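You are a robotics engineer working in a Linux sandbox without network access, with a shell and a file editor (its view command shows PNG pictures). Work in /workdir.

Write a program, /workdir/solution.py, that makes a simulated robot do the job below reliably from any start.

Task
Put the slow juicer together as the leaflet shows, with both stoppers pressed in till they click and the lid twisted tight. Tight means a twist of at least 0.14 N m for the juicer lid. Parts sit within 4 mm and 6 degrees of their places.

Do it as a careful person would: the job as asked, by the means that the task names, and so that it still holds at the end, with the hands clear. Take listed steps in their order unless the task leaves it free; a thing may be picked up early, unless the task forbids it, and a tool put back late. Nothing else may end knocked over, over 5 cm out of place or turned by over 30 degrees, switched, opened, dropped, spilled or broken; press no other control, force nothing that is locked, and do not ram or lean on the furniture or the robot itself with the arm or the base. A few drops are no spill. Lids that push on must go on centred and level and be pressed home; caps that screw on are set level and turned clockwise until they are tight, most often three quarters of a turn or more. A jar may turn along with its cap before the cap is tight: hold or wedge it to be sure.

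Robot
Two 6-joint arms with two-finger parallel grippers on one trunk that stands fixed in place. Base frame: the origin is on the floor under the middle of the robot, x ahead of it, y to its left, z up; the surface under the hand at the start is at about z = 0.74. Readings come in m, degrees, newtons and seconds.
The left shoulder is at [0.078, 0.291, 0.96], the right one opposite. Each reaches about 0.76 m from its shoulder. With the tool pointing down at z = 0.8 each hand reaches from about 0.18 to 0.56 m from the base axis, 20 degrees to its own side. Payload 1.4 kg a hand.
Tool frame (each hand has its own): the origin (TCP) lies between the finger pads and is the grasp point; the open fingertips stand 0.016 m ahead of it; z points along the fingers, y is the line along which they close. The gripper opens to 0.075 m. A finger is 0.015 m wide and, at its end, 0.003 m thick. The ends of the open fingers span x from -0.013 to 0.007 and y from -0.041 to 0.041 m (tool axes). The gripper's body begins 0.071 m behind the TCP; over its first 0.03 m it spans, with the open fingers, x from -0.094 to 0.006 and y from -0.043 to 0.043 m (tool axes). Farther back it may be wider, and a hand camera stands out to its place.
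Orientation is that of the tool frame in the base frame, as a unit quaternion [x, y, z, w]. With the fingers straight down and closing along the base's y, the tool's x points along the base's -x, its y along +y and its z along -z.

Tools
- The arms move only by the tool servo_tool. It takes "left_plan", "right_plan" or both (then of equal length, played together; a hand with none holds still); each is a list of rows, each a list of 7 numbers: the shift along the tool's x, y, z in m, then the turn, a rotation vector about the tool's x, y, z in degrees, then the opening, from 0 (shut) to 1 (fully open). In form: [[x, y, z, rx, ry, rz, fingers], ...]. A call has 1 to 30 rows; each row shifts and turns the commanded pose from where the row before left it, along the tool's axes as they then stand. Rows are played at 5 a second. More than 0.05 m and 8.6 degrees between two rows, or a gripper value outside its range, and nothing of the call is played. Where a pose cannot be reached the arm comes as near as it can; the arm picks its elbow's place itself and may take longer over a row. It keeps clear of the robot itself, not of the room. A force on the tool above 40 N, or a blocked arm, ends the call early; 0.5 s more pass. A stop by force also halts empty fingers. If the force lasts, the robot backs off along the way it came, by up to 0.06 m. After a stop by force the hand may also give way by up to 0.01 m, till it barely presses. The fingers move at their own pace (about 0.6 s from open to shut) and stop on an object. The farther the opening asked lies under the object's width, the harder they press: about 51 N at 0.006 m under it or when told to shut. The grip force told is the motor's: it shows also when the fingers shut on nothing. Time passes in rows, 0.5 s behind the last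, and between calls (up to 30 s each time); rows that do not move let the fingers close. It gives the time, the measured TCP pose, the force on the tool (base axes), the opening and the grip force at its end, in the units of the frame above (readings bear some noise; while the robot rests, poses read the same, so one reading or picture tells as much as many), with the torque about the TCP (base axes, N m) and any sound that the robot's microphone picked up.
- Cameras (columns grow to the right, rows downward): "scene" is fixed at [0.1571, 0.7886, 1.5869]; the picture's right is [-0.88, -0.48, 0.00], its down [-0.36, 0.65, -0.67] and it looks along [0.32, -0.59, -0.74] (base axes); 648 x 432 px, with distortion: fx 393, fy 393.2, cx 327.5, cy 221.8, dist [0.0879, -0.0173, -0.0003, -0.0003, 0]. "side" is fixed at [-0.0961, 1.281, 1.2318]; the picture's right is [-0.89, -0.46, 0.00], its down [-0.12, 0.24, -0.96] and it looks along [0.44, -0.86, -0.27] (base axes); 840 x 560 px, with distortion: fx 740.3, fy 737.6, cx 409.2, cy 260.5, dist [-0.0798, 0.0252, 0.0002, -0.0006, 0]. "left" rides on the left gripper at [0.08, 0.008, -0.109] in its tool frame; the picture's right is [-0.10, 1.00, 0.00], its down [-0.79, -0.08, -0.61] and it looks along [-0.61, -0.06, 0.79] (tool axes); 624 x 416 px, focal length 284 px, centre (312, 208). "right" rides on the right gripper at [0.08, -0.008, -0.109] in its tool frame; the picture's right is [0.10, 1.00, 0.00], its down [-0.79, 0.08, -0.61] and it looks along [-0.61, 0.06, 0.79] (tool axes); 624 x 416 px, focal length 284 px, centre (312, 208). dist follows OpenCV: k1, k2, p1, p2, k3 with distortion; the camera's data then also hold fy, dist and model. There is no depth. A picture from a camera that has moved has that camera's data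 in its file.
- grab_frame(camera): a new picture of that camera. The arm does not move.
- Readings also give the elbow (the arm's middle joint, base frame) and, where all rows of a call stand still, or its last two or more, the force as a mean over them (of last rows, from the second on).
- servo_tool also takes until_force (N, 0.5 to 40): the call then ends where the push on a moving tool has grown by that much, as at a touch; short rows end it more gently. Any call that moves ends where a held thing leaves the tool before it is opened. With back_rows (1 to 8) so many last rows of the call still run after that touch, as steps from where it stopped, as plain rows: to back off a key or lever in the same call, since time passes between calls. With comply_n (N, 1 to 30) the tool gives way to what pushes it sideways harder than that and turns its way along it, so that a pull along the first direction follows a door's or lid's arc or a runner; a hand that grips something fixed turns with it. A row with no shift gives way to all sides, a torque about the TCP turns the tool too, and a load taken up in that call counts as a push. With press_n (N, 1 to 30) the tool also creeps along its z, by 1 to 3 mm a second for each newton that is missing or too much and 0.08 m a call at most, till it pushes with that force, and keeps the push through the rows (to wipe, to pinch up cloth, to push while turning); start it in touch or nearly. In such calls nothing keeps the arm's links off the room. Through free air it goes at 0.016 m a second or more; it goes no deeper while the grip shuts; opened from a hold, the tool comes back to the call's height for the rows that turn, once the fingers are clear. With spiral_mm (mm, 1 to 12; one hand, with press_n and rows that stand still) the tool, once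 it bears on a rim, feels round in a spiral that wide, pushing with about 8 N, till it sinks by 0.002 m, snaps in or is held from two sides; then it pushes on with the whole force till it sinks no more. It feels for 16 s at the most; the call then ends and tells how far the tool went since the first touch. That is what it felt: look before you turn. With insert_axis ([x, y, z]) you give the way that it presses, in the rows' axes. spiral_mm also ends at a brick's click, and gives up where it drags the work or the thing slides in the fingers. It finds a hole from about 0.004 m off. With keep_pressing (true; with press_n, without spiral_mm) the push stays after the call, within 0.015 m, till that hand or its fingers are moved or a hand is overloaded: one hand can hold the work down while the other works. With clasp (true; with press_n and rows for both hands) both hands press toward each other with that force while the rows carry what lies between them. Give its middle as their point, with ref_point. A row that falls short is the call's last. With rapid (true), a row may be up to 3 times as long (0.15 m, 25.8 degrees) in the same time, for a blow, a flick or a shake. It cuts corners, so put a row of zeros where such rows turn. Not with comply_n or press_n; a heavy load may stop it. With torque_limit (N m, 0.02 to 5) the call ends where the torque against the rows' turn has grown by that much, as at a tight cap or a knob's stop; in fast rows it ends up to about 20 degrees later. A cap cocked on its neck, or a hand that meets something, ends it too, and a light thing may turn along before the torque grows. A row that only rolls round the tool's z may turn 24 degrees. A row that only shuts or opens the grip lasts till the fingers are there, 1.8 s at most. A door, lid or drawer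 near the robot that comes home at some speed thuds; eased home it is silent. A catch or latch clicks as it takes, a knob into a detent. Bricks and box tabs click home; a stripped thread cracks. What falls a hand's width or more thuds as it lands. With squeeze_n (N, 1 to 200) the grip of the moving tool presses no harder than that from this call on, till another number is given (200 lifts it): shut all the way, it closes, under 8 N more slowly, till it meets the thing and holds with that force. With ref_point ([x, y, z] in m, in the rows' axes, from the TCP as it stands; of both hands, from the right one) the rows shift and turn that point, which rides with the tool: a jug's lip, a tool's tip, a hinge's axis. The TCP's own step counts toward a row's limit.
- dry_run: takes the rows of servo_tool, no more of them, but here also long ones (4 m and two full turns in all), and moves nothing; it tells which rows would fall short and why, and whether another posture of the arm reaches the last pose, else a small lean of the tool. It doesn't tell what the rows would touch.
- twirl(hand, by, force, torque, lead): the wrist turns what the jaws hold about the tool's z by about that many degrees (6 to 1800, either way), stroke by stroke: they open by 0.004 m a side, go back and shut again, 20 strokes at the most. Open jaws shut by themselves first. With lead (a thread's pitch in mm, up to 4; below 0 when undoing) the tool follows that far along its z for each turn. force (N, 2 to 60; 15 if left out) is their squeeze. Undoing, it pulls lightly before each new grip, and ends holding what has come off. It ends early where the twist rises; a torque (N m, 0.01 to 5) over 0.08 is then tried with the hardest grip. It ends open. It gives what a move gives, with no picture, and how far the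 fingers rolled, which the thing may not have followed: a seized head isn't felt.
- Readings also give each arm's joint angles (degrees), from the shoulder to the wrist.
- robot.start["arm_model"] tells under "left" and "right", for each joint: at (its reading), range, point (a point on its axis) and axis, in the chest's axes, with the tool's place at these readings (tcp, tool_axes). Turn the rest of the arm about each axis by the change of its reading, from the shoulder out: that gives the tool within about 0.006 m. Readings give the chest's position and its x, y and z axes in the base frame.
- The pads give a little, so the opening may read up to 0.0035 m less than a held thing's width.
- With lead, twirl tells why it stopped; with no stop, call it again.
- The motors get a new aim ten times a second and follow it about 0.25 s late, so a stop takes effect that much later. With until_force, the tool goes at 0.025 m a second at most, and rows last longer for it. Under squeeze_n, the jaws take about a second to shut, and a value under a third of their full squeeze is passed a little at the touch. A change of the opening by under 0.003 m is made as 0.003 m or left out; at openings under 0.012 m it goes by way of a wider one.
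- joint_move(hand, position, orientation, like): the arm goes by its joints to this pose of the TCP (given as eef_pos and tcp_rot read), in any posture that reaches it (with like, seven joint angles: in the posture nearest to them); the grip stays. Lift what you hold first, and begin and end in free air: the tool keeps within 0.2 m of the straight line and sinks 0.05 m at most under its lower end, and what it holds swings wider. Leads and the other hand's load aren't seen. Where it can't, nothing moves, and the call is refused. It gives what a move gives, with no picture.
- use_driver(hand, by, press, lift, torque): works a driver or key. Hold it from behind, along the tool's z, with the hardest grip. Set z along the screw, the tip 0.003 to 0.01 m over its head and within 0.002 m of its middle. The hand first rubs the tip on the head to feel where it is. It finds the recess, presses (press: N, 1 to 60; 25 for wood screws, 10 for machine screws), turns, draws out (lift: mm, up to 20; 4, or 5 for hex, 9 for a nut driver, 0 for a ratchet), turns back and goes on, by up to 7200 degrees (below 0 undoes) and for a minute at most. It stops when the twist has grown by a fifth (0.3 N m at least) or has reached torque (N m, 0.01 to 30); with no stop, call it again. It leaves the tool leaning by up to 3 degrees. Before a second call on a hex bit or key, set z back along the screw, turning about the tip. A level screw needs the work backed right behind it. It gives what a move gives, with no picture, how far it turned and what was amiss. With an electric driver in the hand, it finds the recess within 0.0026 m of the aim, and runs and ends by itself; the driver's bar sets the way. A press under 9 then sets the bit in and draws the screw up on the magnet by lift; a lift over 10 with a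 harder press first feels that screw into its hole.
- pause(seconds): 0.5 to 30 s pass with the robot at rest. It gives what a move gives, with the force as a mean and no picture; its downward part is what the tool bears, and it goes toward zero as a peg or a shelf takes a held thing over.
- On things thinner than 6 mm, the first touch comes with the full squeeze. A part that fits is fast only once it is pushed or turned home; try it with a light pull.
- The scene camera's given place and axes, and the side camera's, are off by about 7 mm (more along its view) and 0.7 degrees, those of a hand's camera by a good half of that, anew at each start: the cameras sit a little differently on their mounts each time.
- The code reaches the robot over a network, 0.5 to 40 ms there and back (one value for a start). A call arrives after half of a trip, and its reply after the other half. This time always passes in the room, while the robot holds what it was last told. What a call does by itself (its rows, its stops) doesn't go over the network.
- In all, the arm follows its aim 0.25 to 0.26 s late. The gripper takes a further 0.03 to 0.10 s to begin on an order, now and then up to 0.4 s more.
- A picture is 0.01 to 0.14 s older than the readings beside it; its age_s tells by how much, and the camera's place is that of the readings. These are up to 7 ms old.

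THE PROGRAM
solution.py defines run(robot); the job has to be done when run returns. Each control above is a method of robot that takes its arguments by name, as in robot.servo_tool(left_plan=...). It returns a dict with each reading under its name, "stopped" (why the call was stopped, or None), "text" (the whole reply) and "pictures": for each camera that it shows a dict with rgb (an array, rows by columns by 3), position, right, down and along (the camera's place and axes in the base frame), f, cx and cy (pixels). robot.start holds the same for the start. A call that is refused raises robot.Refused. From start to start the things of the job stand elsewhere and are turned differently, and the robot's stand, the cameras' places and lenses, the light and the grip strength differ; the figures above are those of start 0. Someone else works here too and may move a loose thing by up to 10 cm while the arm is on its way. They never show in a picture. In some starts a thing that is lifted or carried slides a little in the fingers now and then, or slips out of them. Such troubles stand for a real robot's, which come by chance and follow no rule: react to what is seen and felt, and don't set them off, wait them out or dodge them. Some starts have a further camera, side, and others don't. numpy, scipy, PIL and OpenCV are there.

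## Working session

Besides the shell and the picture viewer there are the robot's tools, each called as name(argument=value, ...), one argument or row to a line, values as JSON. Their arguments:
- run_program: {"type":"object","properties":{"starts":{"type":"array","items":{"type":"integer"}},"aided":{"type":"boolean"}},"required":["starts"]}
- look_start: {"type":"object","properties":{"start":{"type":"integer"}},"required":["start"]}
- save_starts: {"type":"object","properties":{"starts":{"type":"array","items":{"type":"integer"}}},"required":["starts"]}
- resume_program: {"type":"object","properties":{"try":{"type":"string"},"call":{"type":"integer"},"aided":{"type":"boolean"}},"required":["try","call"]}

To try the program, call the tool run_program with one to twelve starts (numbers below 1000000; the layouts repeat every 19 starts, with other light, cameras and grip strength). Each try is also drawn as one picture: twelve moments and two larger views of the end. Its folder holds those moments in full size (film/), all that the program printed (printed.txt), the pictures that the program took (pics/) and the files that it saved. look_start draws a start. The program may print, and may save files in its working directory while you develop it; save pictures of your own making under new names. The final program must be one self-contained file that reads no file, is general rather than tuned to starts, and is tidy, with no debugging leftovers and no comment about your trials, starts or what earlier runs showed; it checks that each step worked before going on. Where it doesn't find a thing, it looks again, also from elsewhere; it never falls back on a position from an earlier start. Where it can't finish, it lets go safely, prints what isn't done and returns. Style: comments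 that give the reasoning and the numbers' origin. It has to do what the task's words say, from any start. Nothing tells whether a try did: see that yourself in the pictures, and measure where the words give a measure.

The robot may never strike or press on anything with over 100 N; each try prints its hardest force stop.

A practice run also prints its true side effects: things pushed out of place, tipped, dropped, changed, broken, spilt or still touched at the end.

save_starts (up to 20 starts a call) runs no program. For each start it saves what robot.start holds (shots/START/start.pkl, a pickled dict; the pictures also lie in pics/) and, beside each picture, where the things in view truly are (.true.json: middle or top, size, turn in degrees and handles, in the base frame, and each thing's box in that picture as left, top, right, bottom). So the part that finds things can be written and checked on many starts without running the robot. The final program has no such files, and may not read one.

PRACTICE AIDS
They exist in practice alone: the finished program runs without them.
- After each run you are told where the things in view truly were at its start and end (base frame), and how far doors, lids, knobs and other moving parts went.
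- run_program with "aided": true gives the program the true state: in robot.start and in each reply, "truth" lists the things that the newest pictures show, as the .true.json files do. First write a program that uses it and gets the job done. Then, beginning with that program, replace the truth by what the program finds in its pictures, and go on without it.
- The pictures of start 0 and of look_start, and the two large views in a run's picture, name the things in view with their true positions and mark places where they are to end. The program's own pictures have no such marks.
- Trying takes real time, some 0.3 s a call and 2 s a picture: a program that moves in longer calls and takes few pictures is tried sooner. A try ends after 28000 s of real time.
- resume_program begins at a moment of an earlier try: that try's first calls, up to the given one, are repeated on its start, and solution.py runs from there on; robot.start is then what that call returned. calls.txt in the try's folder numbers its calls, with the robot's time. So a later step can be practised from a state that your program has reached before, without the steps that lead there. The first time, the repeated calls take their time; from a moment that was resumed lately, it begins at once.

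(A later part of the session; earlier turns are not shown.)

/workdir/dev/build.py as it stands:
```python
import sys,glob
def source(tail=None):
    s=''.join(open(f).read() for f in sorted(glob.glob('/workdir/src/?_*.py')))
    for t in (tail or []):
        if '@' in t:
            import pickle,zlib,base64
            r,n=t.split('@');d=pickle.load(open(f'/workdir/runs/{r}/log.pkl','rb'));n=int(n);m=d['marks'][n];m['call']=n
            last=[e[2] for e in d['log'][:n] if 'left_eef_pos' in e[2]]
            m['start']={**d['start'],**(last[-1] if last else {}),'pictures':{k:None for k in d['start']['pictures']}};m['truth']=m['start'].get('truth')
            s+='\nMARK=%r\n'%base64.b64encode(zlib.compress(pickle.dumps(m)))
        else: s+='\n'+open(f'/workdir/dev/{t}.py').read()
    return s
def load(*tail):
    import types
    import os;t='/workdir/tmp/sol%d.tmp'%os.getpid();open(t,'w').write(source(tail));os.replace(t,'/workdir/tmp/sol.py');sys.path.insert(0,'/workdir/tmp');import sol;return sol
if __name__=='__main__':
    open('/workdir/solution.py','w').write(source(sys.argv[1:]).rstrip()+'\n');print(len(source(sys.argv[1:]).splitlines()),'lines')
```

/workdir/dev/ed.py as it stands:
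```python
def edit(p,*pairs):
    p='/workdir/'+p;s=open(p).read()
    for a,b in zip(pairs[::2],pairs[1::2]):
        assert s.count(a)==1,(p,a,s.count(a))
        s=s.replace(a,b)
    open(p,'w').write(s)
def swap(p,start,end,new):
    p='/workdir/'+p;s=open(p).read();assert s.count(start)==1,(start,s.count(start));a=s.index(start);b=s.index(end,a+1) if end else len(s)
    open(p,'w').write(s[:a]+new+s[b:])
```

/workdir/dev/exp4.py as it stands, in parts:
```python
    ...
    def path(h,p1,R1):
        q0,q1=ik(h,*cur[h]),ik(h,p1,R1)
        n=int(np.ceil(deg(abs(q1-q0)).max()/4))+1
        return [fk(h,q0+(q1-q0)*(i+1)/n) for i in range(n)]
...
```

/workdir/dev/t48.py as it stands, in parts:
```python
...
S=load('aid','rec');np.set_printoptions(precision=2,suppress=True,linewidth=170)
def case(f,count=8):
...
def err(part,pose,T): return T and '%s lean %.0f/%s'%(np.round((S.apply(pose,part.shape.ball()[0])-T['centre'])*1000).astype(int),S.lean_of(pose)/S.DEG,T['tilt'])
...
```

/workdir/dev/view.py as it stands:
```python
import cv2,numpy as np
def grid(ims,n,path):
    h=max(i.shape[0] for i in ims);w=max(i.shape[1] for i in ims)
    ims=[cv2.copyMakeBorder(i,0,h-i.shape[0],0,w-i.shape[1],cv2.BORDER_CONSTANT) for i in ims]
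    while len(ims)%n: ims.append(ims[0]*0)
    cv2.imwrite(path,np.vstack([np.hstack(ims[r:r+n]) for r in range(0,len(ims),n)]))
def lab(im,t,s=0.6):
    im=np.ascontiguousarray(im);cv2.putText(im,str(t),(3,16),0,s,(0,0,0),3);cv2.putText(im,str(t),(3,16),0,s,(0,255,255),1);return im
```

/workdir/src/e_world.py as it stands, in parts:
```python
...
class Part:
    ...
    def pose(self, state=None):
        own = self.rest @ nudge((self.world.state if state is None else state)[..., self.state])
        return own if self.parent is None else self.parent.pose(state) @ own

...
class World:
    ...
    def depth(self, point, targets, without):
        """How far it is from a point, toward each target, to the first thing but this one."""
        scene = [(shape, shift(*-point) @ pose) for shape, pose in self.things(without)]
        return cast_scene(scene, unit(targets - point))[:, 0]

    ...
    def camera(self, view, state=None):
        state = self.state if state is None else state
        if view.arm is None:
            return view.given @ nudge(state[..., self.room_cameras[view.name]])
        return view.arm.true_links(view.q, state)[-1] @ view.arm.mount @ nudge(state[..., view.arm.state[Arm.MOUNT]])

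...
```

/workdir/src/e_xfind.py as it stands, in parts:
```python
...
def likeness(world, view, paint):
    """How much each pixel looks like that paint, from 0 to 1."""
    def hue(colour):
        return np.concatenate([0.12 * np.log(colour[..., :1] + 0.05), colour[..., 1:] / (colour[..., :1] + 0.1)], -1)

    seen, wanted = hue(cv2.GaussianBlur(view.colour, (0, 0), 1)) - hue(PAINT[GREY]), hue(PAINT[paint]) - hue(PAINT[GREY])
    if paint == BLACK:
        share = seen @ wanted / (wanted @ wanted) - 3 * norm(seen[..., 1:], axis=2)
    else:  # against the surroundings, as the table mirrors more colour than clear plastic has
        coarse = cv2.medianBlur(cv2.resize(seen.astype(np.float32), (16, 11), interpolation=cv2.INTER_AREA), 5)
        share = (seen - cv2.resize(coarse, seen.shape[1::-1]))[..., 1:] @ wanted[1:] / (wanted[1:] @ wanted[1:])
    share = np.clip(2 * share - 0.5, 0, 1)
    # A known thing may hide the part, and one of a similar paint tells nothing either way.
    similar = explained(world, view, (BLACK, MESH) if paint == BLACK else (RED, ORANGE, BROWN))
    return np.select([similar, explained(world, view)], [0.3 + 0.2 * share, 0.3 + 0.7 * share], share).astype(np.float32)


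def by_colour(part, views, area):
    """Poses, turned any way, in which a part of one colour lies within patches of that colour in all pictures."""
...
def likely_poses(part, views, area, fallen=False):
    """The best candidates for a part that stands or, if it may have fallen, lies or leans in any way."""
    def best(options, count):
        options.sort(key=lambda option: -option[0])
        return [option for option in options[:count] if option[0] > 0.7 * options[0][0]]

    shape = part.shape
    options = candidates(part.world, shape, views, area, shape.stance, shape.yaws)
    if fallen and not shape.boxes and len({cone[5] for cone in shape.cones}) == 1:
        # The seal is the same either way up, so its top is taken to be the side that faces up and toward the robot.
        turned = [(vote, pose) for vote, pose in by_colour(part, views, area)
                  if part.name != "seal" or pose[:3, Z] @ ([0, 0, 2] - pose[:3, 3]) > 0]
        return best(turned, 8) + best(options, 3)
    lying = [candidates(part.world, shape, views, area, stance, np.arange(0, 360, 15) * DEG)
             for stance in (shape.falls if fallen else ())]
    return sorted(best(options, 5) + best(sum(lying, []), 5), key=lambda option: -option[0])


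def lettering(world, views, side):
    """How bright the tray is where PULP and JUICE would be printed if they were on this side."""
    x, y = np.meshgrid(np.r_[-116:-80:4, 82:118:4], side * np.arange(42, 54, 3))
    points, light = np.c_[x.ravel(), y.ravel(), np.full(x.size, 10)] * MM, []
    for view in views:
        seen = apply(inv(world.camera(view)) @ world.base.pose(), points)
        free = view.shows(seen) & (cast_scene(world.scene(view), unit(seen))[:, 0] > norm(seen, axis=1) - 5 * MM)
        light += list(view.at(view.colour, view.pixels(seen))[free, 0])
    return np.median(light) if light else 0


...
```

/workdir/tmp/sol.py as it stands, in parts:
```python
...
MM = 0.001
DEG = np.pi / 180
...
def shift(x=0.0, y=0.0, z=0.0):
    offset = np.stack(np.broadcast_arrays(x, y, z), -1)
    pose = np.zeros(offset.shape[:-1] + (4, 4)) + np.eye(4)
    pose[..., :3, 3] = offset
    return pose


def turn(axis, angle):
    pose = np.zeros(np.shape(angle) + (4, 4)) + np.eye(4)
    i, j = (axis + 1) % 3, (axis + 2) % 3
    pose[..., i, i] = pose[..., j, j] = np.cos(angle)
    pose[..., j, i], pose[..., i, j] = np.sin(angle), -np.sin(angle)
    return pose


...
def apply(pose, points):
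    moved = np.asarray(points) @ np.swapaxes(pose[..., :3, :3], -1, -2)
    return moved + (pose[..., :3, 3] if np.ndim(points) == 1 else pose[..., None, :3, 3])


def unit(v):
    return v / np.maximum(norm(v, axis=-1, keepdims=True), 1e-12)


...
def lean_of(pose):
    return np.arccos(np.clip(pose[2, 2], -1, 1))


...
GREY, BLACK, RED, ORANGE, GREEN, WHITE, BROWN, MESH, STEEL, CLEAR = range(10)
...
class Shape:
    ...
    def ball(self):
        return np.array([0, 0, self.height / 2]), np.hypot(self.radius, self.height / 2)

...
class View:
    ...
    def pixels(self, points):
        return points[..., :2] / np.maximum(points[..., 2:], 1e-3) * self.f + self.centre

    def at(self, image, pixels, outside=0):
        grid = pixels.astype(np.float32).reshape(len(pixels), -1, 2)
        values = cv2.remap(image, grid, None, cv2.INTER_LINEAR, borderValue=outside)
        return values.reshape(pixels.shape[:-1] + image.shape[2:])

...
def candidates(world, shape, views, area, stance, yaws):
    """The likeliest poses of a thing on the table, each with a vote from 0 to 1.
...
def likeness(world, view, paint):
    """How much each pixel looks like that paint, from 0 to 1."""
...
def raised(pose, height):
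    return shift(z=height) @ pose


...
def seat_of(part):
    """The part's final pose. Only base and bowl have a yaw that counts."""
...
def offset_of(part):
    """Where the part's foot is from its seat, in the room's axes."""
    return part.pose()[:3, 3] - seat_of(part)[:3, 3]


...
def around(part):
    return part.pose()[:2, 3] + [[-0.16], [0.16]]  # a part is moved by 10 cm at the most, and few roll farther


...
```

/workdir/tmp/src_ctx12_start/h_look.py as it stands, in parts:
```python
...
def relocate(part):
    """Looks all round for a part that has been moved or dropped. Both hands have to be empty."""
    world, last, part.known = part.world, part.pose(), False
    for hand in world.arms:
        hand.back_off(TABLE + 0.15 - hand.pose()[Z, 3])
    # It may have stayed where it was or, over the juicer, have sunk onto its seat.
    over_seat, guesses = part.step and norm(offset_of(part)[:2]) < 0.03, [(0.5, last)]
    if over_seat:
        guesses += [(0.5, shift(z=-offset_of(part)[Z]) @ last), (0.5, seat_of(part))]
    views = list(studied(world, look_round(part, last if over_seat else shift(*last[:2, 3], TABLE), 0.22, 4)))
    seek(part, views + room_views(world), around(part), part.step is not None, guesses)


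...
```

```bash
cd /workdir/dev && export OMP_NUM_THREADS=1 && timeout 550 python3 t48.py "" > ../tmp/new48.txt 2>&1; diff <(sed 's/ [0-9]* opts.*//' ../tmp/base48.txt) <(sed 's/ [0-9]* opts.*//' ../tmp/new48.txt) | grep '^[<>]' | sort -k2,2 -s | cut -c1-100
```

```text
>   tops = overhead + unit(spots - overhead) * part.world.depth(overhead, spots, part)[:, None]
> /workdir/tmp/sol.py:1080: RuntimeWarning: invalid value encountered in multiply
< 034_start14_0376_pulpstopper True [-4 -4 -1] lean 84/90 Q0.57
> 034_start14_0376_pulpstopper True [-4 -4 -1] lean 84/90 Q0.58
< 034_start14_0858_pusher True [-5 -3  0] lean 85/84 Q0.66
> 034_start14_0858_pusher True [-5 -3 -1] lean 89/84 Q0.58
< 034_start4_0471_auger True [-2  0 -2] lean 117/116 Q0.55
> 034_start4_0471_auger True [-1  1 -3] lean 118/116 Q0.54
< 036_start18_0053_pulpcup True [ 4  5 -1] lean 88/88 Q0.64
> 036_start18_0053_pulpcup True [ 4  5 -1] lean 88/88 Q0.65
< 036_start18_0677_auger False [-59 -20  15] lean 0/78 Q0.00
> 036_start18_0677_auger True [-3 16  7] lean 46/78 Q0.22
< 036_start2_0053_pulpcup True [-4  1  0] lean 89/88 Q0.44
> 036_start2_0053_pulpcup True [-4  2  1] lean 88/88 Q0.42
< 036_start2_0108_juicecup True [-2  0  0] lean 0/0 Q0.57
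> 036_start2_0108_juicecup True [-2  1  0] lean 0/0 Q0.57
< 036_start2_0464_auger True [-13  -2  10] lean 36/116 Q0.20
> 036_start2_0464_auger False [-53 -57  17] lean 0/116 Q0.00
< 036_start4_0053_pulpcup True [-1  0 -1] lean 88/88 Q0.61
> 036_start4_0053_pulpcup True [-1  1 -1] lean 88/88 Q0.61
< 036_start4_0399_auger True [960 342 741] lean 87/78 Q0.27
> 036_start4_0399_auger True [959 343 739] lean 87/78 Q0.27
< 036_start4_0488_pulpstopper True [-5 -1 -1] lean 0/56 Q0.51
> 036_start4_0488_pulpstopper True [-3  0  0] lean 53/56 Q0.57
< 036_start4_0863_pusher True [-3  1  0] lean 88/84 Q0.43
> 036_start4_0863_pusher True [ 8 30 20] lean 144/84 Q0.21
< 041_start134_0142_pulpcup True [-6  5 -1] lean 0/0 Q0.69
> 041_start134_0142_pulpcup True [-6  5 -1] lean 0/0 Q0.70
< 041_start145_0052_pulpcup True [3 1 0] lean 173/0 Q0.35
> 041_start145_0052_pulpcup True [ 13 -17  16] lean 51/0 Q0.26
< 042_start134_0347_seal True [-64 -12  -9] lean 84/163 Q0.29
> 042_start134_0347_seal True [-8  4  0] lean 22/163 Q0.60
```

```bash
cd /workdir/dev && export OMP_NUM_THREADS=1 && for c in 036_start4_0863 036_start18_0677 036_start2_0464 041_start145_0052; do timeout 250 python3 t48.py $c 8 -v 2>&1 | cut -c1-150; done; cat > t60.py <<'E'
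# draws a case's pictures with the by_colour likeness. usage: t60.py pattern...
from t48 import *
from view import *
ims=[]
for pat in sys.argv[1:]:
    W,p,views,T,last=case(glob.glob('/workdir/tmp/cases/*%s*'%pat)[0],8);row=[]
    for v in [v for v in views if v.arm][:6]:
        L=S.likeness(W,v,p.shape.cones[0][5]);c=v.pixels(S.apply(S.inv(W.camera(v)),np.array([T['centre']])))[0]
        def crop(im): return cv2.getRectSubPix(np.ascontiguousarray(im),(150,150),(float(c[0]),float(c[1])))[::-1,::-1]
        ims+=[crop(v.rgb[:,:,::-1]),crop(np.dstack([L*255]*3).astype(np.uint8))]
grid(ims,12,'/workdir/tmp/a.png')
E
timeout 200 python3 t60.py 036_start4_0863 036_start18_0677 036_start2_0464 041_start145_0052
```

```text
    0.71 [10 26 17] lean 134/84 -> [ 3 30 14] lean 129/84 Q0.19 0.12/65 0.10/58 0.09/47 0.36/58 0.20/24 0.13/46 0.04/83 0.13/50
    0.71 [10 28 20] lean 143/84 -> [ 8 30 20] lean 144/84 Q0.21 0.20/65 0.24/57 0.14/53 0.22/59 0.31/31 0.09/40 0.15/82 0.21/76
    0.66 [17 16 24] lean 43/84 -> [17  6 30] lean 37/84 Q0.17 0.10/55 0.21/37 0.12/51 0.17/42 0.45/13 0.22/34 0.15/57 0.11/66
    0.63 [30 26 30] lean 52/84 -> [20 13 38] lean 45/84 Q0.17 0.16/47 0.13/37 0.13/38 0.14/34 0.42/22 0.10/38 0.10/48 0.17/56
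    0.39 [ 4 50 26] lean 0/84 -> [ 4 50 26] lean 0/84 Q0.11 0.06/64 0.17/60 0.15/48 0.11/68 0.25/39 0.02/52 0.09/85 0.13/64
    0.36 [-8 32 26] lean 0/84 -> [-8 32 26] lean 0/84 Q0.13 0.10/67 0.21/75 0.13/71 0.07/79 0.24/42 0.07/52 0.14/80 0.15/66
    0.36 [-216  130   26] lean 0/84 -> [-13  31  26] lean 0/84 Q0.00 0.09/66 0.18/74 0.06/69 0.08/79 0.11/40 0.07/52 0.14/80 0.14/69
036_start4_0863_pusher True [ 8 30 20] lean 144/84 Q0.21 7 opts 2+6 s
    0.54 [ 5 12 12] lean 150/78 -> [-3  7 13] lean 152/78 Q0.16 0.36/17 0.09/17 0.12/18 0.09/25 0.11/16 0.00/0 0.10/33 0.45/19
    0.53 [ 2 15 20] lean 27/78 -> [-2 14  6] lean 47/78 Q0.22 0.31/5 0.21/37 0.47/14 0.39/12 0.04/17 0.00/0 0.10/42 0.25/23
    0.44 [ 1 12 15] lean 0/78 -> [ 1 11 15] lean 0/78 Q0.16 0.11/23 0.15/37 0.25/31 0.09/31 0.00/0 0.00/0 0.33/26 0.15/26
    0.39 [ 6 32 15] lean 0/78 -> [ 6 32 15] lean 0/78 Q0.18 0.23/23 0.17/37 0.24/32 0.18/31 0.00/0 0.00/0 0.16/28 0.29/25
    0.34 [-2 -8 15] lean 0/78 -> [-2 -8 15] lean 0/78 Q0.15 0.16/24 0.09/37 0.29/31 0.18/30 0.00/0 0.00/0 0.21/25 0.11/28
036_start18_0677_auger True [-3 16  7] lean 46/78 Q0.22 5 opts 2+3 s
    0.58 [-14  -7   9] lean 135/116 -> [-16  -9   7] lean 135/116 Q0.19 0.22/18 0.37/26 0.14/18 0.16/20 0.00/0 0.04/32 0.17/43 0.39/21
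    0.57 [-16   2  22] lean 28/116 -> [-23  -4  21] lean 28/116 Q0.17 0.00/0 0.54/13 0.20/25 0.16/38 0.00/0 0.06/27 0.12/42 0.00/0
    0.38 [-20  -4  17] lean 0/116 -> [-26   2  17] lean 0/116 Q0.16 0.44/20 0.08/29 0.01/26 0.19/45 0.10/12 0.05/35 0.18/28 0.16/25
    0.31 [-3  8 17] lean 0/116 -> [-9  9 17] lean 0/116 Q0.16 0.48/15 0.05/31 0.12/23 0.06/39 0.00/0 0.08/35 0.04/29 0.12/26
036_start2_0464_auger False [-1  7 17] lean 0/116 Q0.00 4 opts 2+2 s
/workdir/tmp/sol.py:1080: RuntimeWarning: invalid value encountered in multiply
  tops = overhead + unit(spots - overhead) * part.world.depth(overhead, spots, part)[:, None]
    0.74 [ 11 -13  14] lean 124/0 -> [ 12 -17  18] lean 122/0 Q0.24 0.33/38 0.28/36 0.00/0 0.25/40 0.27/15 0.00/0 0.36/46 0.10/27
    0.73 [ 13 -14  10] lean 58/0 -> [ 13 -16  16] lean 51/0 Q0.26 0.47/24 0.26/48 0.29/29 0.20/40 0.26/20 0.12/31 0.57/30 0.13/43
    0.39 [ 15  -4 -13] lean 0/0 -> [ 12 -12 -12] lean 0/0 Q0.22 0.13/48 0.08/30 0.37/50 0.10/61 0.12/11 0.42/45 0.11/57 0.37/63
    0.36 [ 35 -12 -13] lean 0/0 -> [ 15 -17 -13] lean 0/0 Q0.20 0.08/33 0.06/27 0.23/44 0.13/44 0.06/12 0.52/47 0.07/40 0.37/60
041_start145_0052_pulpcup True [ 13 -17  16] lean 51/0 Q0.26 4 opts 2+2 s
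```

View /workdir/tmp/a.png

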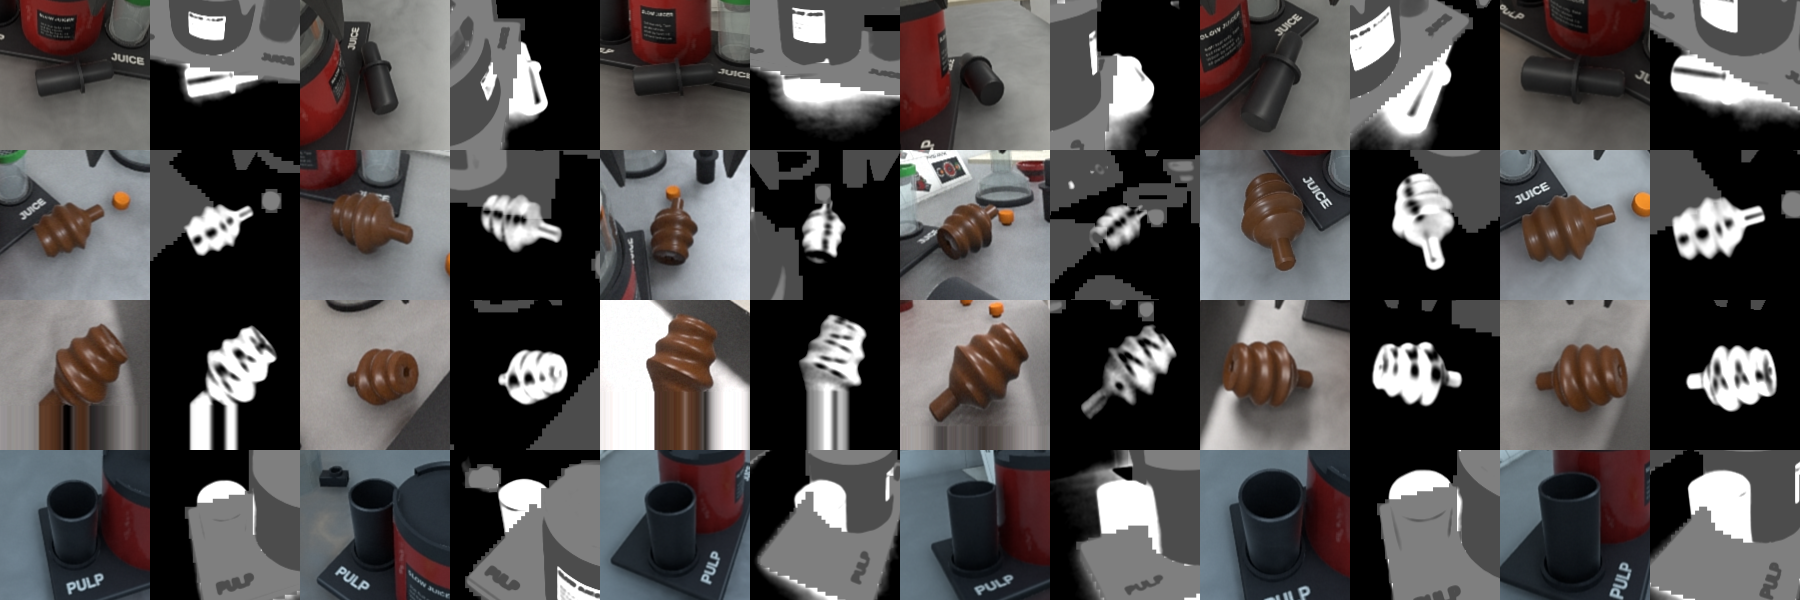

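```bash
cd /workdir && python3 - <<'E'
import pickle,glob
for f in sorted(glob.glob('tmp/cases/*')):
    d=pickle.load(open(f,'rb'));n={'pulp cup':'pulp cup','juice cup':'juice cup','auger':'auger','pusher':'pusher','screen':'juicing screen','cage':'wiper cage','hopper':'hopper'}.get(d['name'])
    if not n: continue
    out=[];t0=None;last=None
    for _,k,r in d['log']:
        t=r.get('time');t0=t0 or t
        for x in r.get('truth') or []:
            if x['name']==n and r['pictures']:
                c=[round(v*1000) for v in x['centre'][:2]]
                if last is None or abs(c[0]-last[0])+abs(c[1]-last[1])>2: out.append('%.0fs%s'%((t or 0)-(t0 or 0),c));last=c
    if len(out)>1: print(f[10:-4],len(d['log']),'calls',' '.join(out)[:400],'end %.0f'%(t-t0))
E
```

```text
(no output)
```

```bash
cd /workdir && python3 - <<'E'
import pickle,glob
for f in sorted(glob.glob('tmp/cases/*auger*')):
    d=pickle.load(open(f,'rb'));print(f,len(d['log']))
    print([(round(r.get('time') or 0),[ (x['centre'],x['yaw'],x['tilt']) for x in r.get('truth') or [] if x['name']=='auger']) for _,k,r in d['log'] if r['pictures']][:8:3])
E
grep -h "sought.*auger" runs/036*/trace.txt runs/034*/trace.txt
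```

```text
tmp/cases/034_start4_0471_auger.pkl 60
[(0, [([0.666, -0.413, 0.767], -136.0, 116)]), (0, [([0.666, -0.413, 0.767], -136.0, 116)]), (0, [([0.666, -0.413, 0.767], -136.0, 116)])]
tmp/cases/036_start17_0355_auger.pkl 72
[(0, [([0.378, -0.66, 0.029], -111.0, 78)]), (0, [([0.378, -0.66, 0.029], -111.0, 78)]), (0, [])]
tmp/cases/036_start18_0677_auger.pkl 62
[(0, [([0.414, -0.033, 0.769], 164.0, 78)]), (0, [([0.414, -0.033, 0.769], 164.0, 78)]), (0, [([0.414, -0.033, 0.769], 164.0, 78)])]
tmp/cases/036_start2_0464_auger.pkl 62
[(0, [([0.272, -0.167, 0.767], 77.0, 116)]), (0, [([0.272, -0.167, 0.767], 77.0, 116)]), (0, [([0.272, -0.167, 0.767], 77.0, 116)])]
tmp/cases/036_start4_0399_auger.pkl 69
[(0, [([-0.257, -0.6, 0.029], 168.0, 78)]), (0, [([-0.257, -0.6, 0.029], 168.0, 78)]), (0, [([-0.257, -0.6, 0.029], 168.0, 78)])]
  sought 739 auger  at[426.  12.  20.] err[-1  0 -1] foot-16 tilt78 lean79
  sought 526 auger  at[ 232. -179.   47.] err[ 0 -2 -1] foot-29 tilt116 lean116
```

```bash
cd /workdir/dev && export OMP_NUM_THREADS=1 && cat > t61.py <<'E'
from t48 import *
globals().update({k:v for k,v in vars(S).items() if not k.startswith('__')})
for pat in sys.argv[1:]:
    W,p,views,T,last=case(glob.glob('/workdir/tmp/cases/*%s*'%pat)[0],8);sh=p.shape;mid=sh.ball()[0]
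    maps=[(v,inv(W.camera(v)),likeness(W,v,sh.cones[0][5])) for v in views];skin=sh.skin-mid
    def cover(P): return np.array([v.at(im,v.pixels(apply(e,P)),0.3).mean(1) for v,e,im in maps])
    best=[]
    for dx in(-6,-3,0,3,6):
      for dy in(-6,-3,0,3,6):
        poses=shift(*(np.array(T['centre'])+[dx*MM,dy*MM,0]))@turn(Z,np.arange(0,360,10)*DEG)@turn(X,T['tilt']*DEG)
        c=cover(apply(poses,skin));k=c.mean(0).argmax();best.append((c.mean(0)[k],dx,dy,k,c[:,k],apply(poses[k],skin)[:,2].min()))
    print(pat,len(skin),[v.name for v in views],max(best,key=lambda b:b[0]))
    print([round(lean_of(s)/DEG) for s in sh.falls])
    for st in sh.falls:
        o=candidates(W,sh,views,around(p),st,np.arange(0,360,15)*DEG)[:2];print([('%.2f'%v,err(p,q,T)) for v,q in o])
E
timeout 300 python3 t61.py 036_start18_0677 036_start2_0464 036_start4_0863 2>&1 | cut -c1-220
```

```text
036_start18_0677 121 ['left', 'left', 'left', 'left', 'scene', 'side', 'right', 'right'] (np.float32(0.50718796), 6, 6, np.int64(34), array([0.6 , 0.61, 0.41, 0.33, 0.48, 0.3 , 0.66, 0.66], dtype=float32), np.float64(0.7
[103, 120, 180, 80]
[('0.68', '[1 5 0] lean 103/78'), ('0.57', '[12 40  0] lean 103/78')]
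[('0.66', '[ 8 22 -1] lean 120/78'), ('0.52', '[-3 -9 -1] lean 120/78')]
[('0.40', '[ 6 30 15] lean 180/78'), ('0.35', '[ 1 10 15] lean 180/78')]
[('0.71', '[ 1  5 -1] lean 80/78'), ('0.52', '[12 41 -1] lean 80/78')]
036_start2_0464 121 ['left', 'left', 'left', 'left', 'scene', 'side', 'right', 'right'] (np.float32(0.5269433), 0, 3, np.int64(11), array([0.59, 0.62, 0.48, 0.31, 0.44, 0.55, 0.6 , 0.63], dtype=float32), np.float64(0.738
[103, 120, 180, 80]
[('0.69', '[-5  2  2] lean 103/116'), ('0.44', '[-35 -18   2] lean 103/116')]
[('0.68', '[-6 -1  1] lean 120/116'), ('0.38', '[-39 -11   1] lean 120/116')]
[('0.37', '[-8 11 17] lean 180/116'), ('0.30', '[ 7 26 17] lean 180/116')]
[('0.64', '[-5  4  1] lean 80/116'), ('0.46', '[-35 -17   1] lean 80/116')]
036_start4_0863 137 ['left', 'left', 'left', 'left', 'scene', 'side', 'left', 'left'] (np.float32(0.7716463), 0, 0, np.int64(20), array([0.71, 0.8 , 0.65, 0.86, 0.87, 0.76, 0.76, 0.75], dtype=float32), np.float64(0.74064
[106, 180, 84, 90]
[('0.70', '[-3  6  1] lean 106/84'), ('0.63', '[ 6 34  1] lean 106/84')]
[('0.47', '[-6 45 26] lean 180/84'), ('0.36', '[ 4 62 26] lean 180/84')]
[('0.73', '[-3  6 -1] lean 84/84'), ('0.64', '[-3 38 -1] lean 84/84')]
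[('0.73', '[-3  6  0] lean 90/84'), ('0.64', '[-3 38  0] lean 90/84')]
```

```bash
cd /workdir && python3 - <<'E'
import sys;sys.path.insert(0,'dev')
from ed import *
swap('src/e_xfind.py','''    shape = part.shape
    options = candidates(part.world, shape, views, area, shape.stance, shape.yaws)''','''def lettering(''','''    world, shape = part.world, part.shape
    options = best(candidates(world, shape, views, area, shape.stance, shape.yaws), 5)
    if fallen:
        options += best(chain(*(candidates(world, shape, views, area, stance, np.arange(0, 360, 15) * DEG)
                                for stance in shape.falls)), 5)
        if not shape.boxes and len({cone[5] for cone in shape.cones}) == 1:
            options += best(by_colour(part, views, area), 6)
    return sorted(options, key=lambda option: -option[0])


''')
edit('src/e_xfind.py','''        options.sort(key=lambda option: -option[0])
        return [option for''','''        # The seal is the same either way up, so its top is taken to be the side that faces up and toward the robot.
        options = [(vote, pose) for vote, pose in options
                   if part.name != "seal" or pose[:3, Z] @ ([0, 0, 2] - pose[:3, 3]) > 0]
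        options.sort(key=lambda option: -option[0])
        return [option for''',
'''(BLACK, MESH) if paint == BLACK else (RED, ORANGE, BROWN))''','''(RED, BROWN, BLACK, MESH) if paint == BLACK else (RED, BROWN, ORANGE))''',
'''    tops = overhead + unit(spots - overhead) * part.world.depth(overhead, spots, part)[:, None]
    spots = np.vstack([spots, tops[np.isfinite(tops[:, Z])]]) + middle
''','''    depth = part.world.depth(overhead, spots, part)
    hit = np.isfinite(depth)
    spots = np.vstack([spots, overhead + unit(spots[hit] - overhead) * depth[hit, None]]) + middle
''')
E
sed -n '/^def likely_poses/,/^def lettering/p' src/e_xfind.py
cd /workdir/dev && export OMP_NUM_THREADS=1 && timeout 570 python3 t48.py "" > ../tmp/new48.txt 2>&1; diff <(sed 's/ [0-9]* opts.*//' ../tmp/base48.txt) <(sed 's/ [0-9]* opts.*//' ../tmp/new48.txt) | grep '^[<>]' | sort -k2,2 -s | cut -c1-100
```

```text
def likely_poses(part, views, area, fallen=False):
    """The best candidates for a part that stands or, if it may have fallen, lies or leans in any way."""
    def best(options, count):
        # The seal is the same either way up, so its top is taken to be the side that faces up and toward the robot.
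        options = [(vote, pose) for vote, pose in options
                   if part.name != "seal" or pose[:3, Z] @ ([0, 0, 2] - pose[:3, 3]) > 0]
        options.sort(key=lambda option: -option[0])
        return [option for option in options[:count] if option[0] > 0.7 * options[0][0]]

    world, shape = part.world, part.shape
    options = best(candidates(world, shape, views, area, shape.stance, shape.yaws), 5)
    if fallen:
        options += best(chain(*(candidates(world, shape, views, area, stance, np.arange(0, 360, 15) * DEG)
                                for stance in shape.falls)), 5)
        if not shape.boxes and len({cone[5] for cone in shape.cones}) == 1:
            options += best(by_colour(part, views, area), 6)
    return sorted(options, key=lambda option: -option[0])


def lettering(world, views, side):
< 034_start11_0377_juicestopper True [-2  1  0] lean 0/0 Q0.67
> 034_start11_0377_juicestopper True [-3  1  0] lean 0/0 Q0.67
< 034_start14_0376_pulpstopper True [-4 -4 -1] lean 84/90 Q0.57
> 034_start14_0376_pulpstopper True [-4 -4 -1] lean 84/90 Q0.58
< 034_start14_0858_pusher True [-5 -3  0] lean 85/84 Q0.66
> 034_start14_0858_pusher True [-5 -3 -1] lean 84/84 Q0.68
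< 034_start4_0052_pulpcup True [-2  1  0] lean 78/77 Q0.57
> 034_start4_0052_pulpcup True [-2  1 -1] lean 77/77 Q0.57
< 034_start4_0471_auger True [-2  0 -2] lean 117/116 Q0.55
> 034_start4_0471_auger True [-1  1 -3] lean 118/116 Q0.54
< 034_start7_0725_hopper True [ 1 -2  0] lean 0/0 Q0.61
> 034_start7_0725_hopper True [ 1 -1  0] lean 0/0 Q0.61
< 036_start18_0053_pulpcup True [ 4  5 -1] lean 88/88 Q0.64
> 036_start18_0053_pulpcup True [ 5  5 -1] lean 89/88 Q0.64
< 036_start18_0677_auger False [-59 -20  15] lean 0/78 Q0.00
> 036_start18_0677_auger True [2 4 0] lean 79/78 Q0.61
< 036_start2_0053_pulpcup True [-4  1  0] lean 89/88 Q0.44
> 036_start2_0053_pulpcup True [-4  2  1] lean 88/88 Q0.42
< 036_start2_0108_juicecup True [-2  0  0] lean 0/0 Q0.57
> 036_start2_0108_juicecup True [-2  1  0] lean 0/0 Q0.57
< 036_start2_0464_auger True [-13  -2  10] lean 36/116 Q0.20
> 036_start2_0464_auger True [-3  0  0] lean 116/116 Q0.69
< 036_start2_0617_pulpstopper True [-1  1 -3] lean 26/180 Q0.60
> 036_start2_0617_pulpstopper True [-2  0  0] lean 178/180 Q0.63
< 036_start4_0053_pulpcup True [-1  0 -1] lean 88/88 Q0.61
> 036_start4_0053_pulpcup True [-1  1 -1] lean 88/88 Q0.61
< 036_start4_0399_auger True [960 342 741] lean 87/78 Q0.27
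> 036_start4_0399_auger True [959 343 739] lean 87/78 Q0.27
< 036_start4_0488_pulpstopper True [-5 -1 -1] lean 0/56 Q0.51
> 036_start4_0488_pulpstopper True [-3  0  0] lean 53/56 Q0.57
< 036_start4_0863_pusher True [-3  1  0] lean 88/84 Q0.43
> 036_start4_0863_pusher True [-3 -1 -1] lean 84/84 Q0.57
< 041_start145_0052_pulpcup True [3 1 0] lean 173/0 Q0.35
> 041_start145_0052_pulpcup True [ 5  0 -1] lean 176/0 Q0.40
< 042_start134_0347_seal True [-64 -12  -9] lean 84/163 Q0.29
> 042_start134_0347_seal True [-8  4  0] lean 22/163 Q0.60
```

```bash
cd /workdir && python3 - <<'E'
import sys;sys.path.insert(0,'dev')
from ed import *
edit('src/h_look.py','''    # It may have stayed where it was or, over the juicer, have sunk onto its seat.
    over_seat, guesses = part.step and norm(offset_of(part)[:2]) < 0.03, [(0.5, last)]
    if over_seat:
        guesses += [(0.5, shift(z=-offset_of(part)[Z]) @ last), (0.5, seat_of(part))]
''','''    # It may have stayed where it was, or have fallen or sunk onto its seat.
    over_seat, guesses = part.step and norm(offset_of(part)[:2]) < 0.03, [(0.5, last)]
    if part.step:
        guesses += [(0.5, seat_of(part))] + [(0.5, raised(last, -offset_of(part)[Z]))] * bool(over_seat)
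''')
E
python3 dev/build.py aid rec trace 041_start134@333
```

```text
2372 lines
```

resume_program(
  try="041_start134",
  call=333,
  aided=true,
)

```text
start 134: the program ran to its end; ended at 869 s after 337 calls; force stops 0; side effects: none; picture: runs/043_start134/film.png
truly, at the start (base frame, m): juicer base middle [0.55, 0.101, 0.818], turned 5.0 degrees; juice cup middle [0.422, -0.285, 0.783], turned -109.0 degrees; pulp cup middle [0.383, 0.234, 0.783], turned 15.0 degrees; cup sieve middle [0.35, 0.155, 0.752], turned -90.0 degrees; juicer bowl middle [0.602, 0.351, 0.769], turned -140.0 degrees; shaft seal middle [0.329, -0.094, 0.744], turned -48.0 degrees; wiper cage middle [0.407, 0.432, 0.773], turned -82.0 degrees; juicing screen middle [0.414, 0.619, 0.779], turned 107.0 degrees; auger middle [0.42, -0.039, 0.784], turned -65.0 degrees; hopper middle [0.631, -0.296, 0.762], turned 136.0 degrees; pusher middle [0.418, -0.127, 0.788], turned -78.0 degrees; spout stopper middle [0.351, 0.094, 0.75], turned -50.0 degrees; spout stopper middle [0.336, -0.148, 0.75], turned 129.0 degrees; juicer lid middle [0.622, -0.065, 0.792], turned -91.0 degrees
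truly, at the end (base frame, m): juicer base middle [0.513, 0.103, 0.818], turned 3.0 degrees; juice cup middle [0.611, 0.108, 0.795], turned -95.0 degrees; pulp cup middle [0.415, 0.097, 0.795], turned 9.0 degrees; cup sieve middle [0.61, 0.108, 0.836], turned -81.0 degrees; juicer bowl middle [0.511, 0.103, 0.894], turned 2.0 degrees; wiper cage middle [0.511, 0.103, 0.902], turned -178.0 degrees; juicing screen middle [0.511, 0.104, 0.908], turned 41.0 degrees; auger middle [0.513, 0.104, 0.921], turned -55.0 degrees; hopper middle [0.512, 0.104, 1.027], turned -176.0 degrees; pusher middle [0.512, 0.103, 1.019], turned -57.0 degrees; spout stopper middle [0.431, 0.101, 0.896], turned -19.0 degrees; spout stopper middle [0.591, 0.105, 0.896], turned -170.0 degrees; juicer lid middle [0.511, 0.103, 0.967], turned 90.0 degrees
sea cag scr aug pulsto juisto lid hop pus
OFF stopper[-2.1  2.3  0. ] t0 y0; stopper[-1.9 -2.1  0. ] t0 y0 | calls 670 real 706 cpu 47
```

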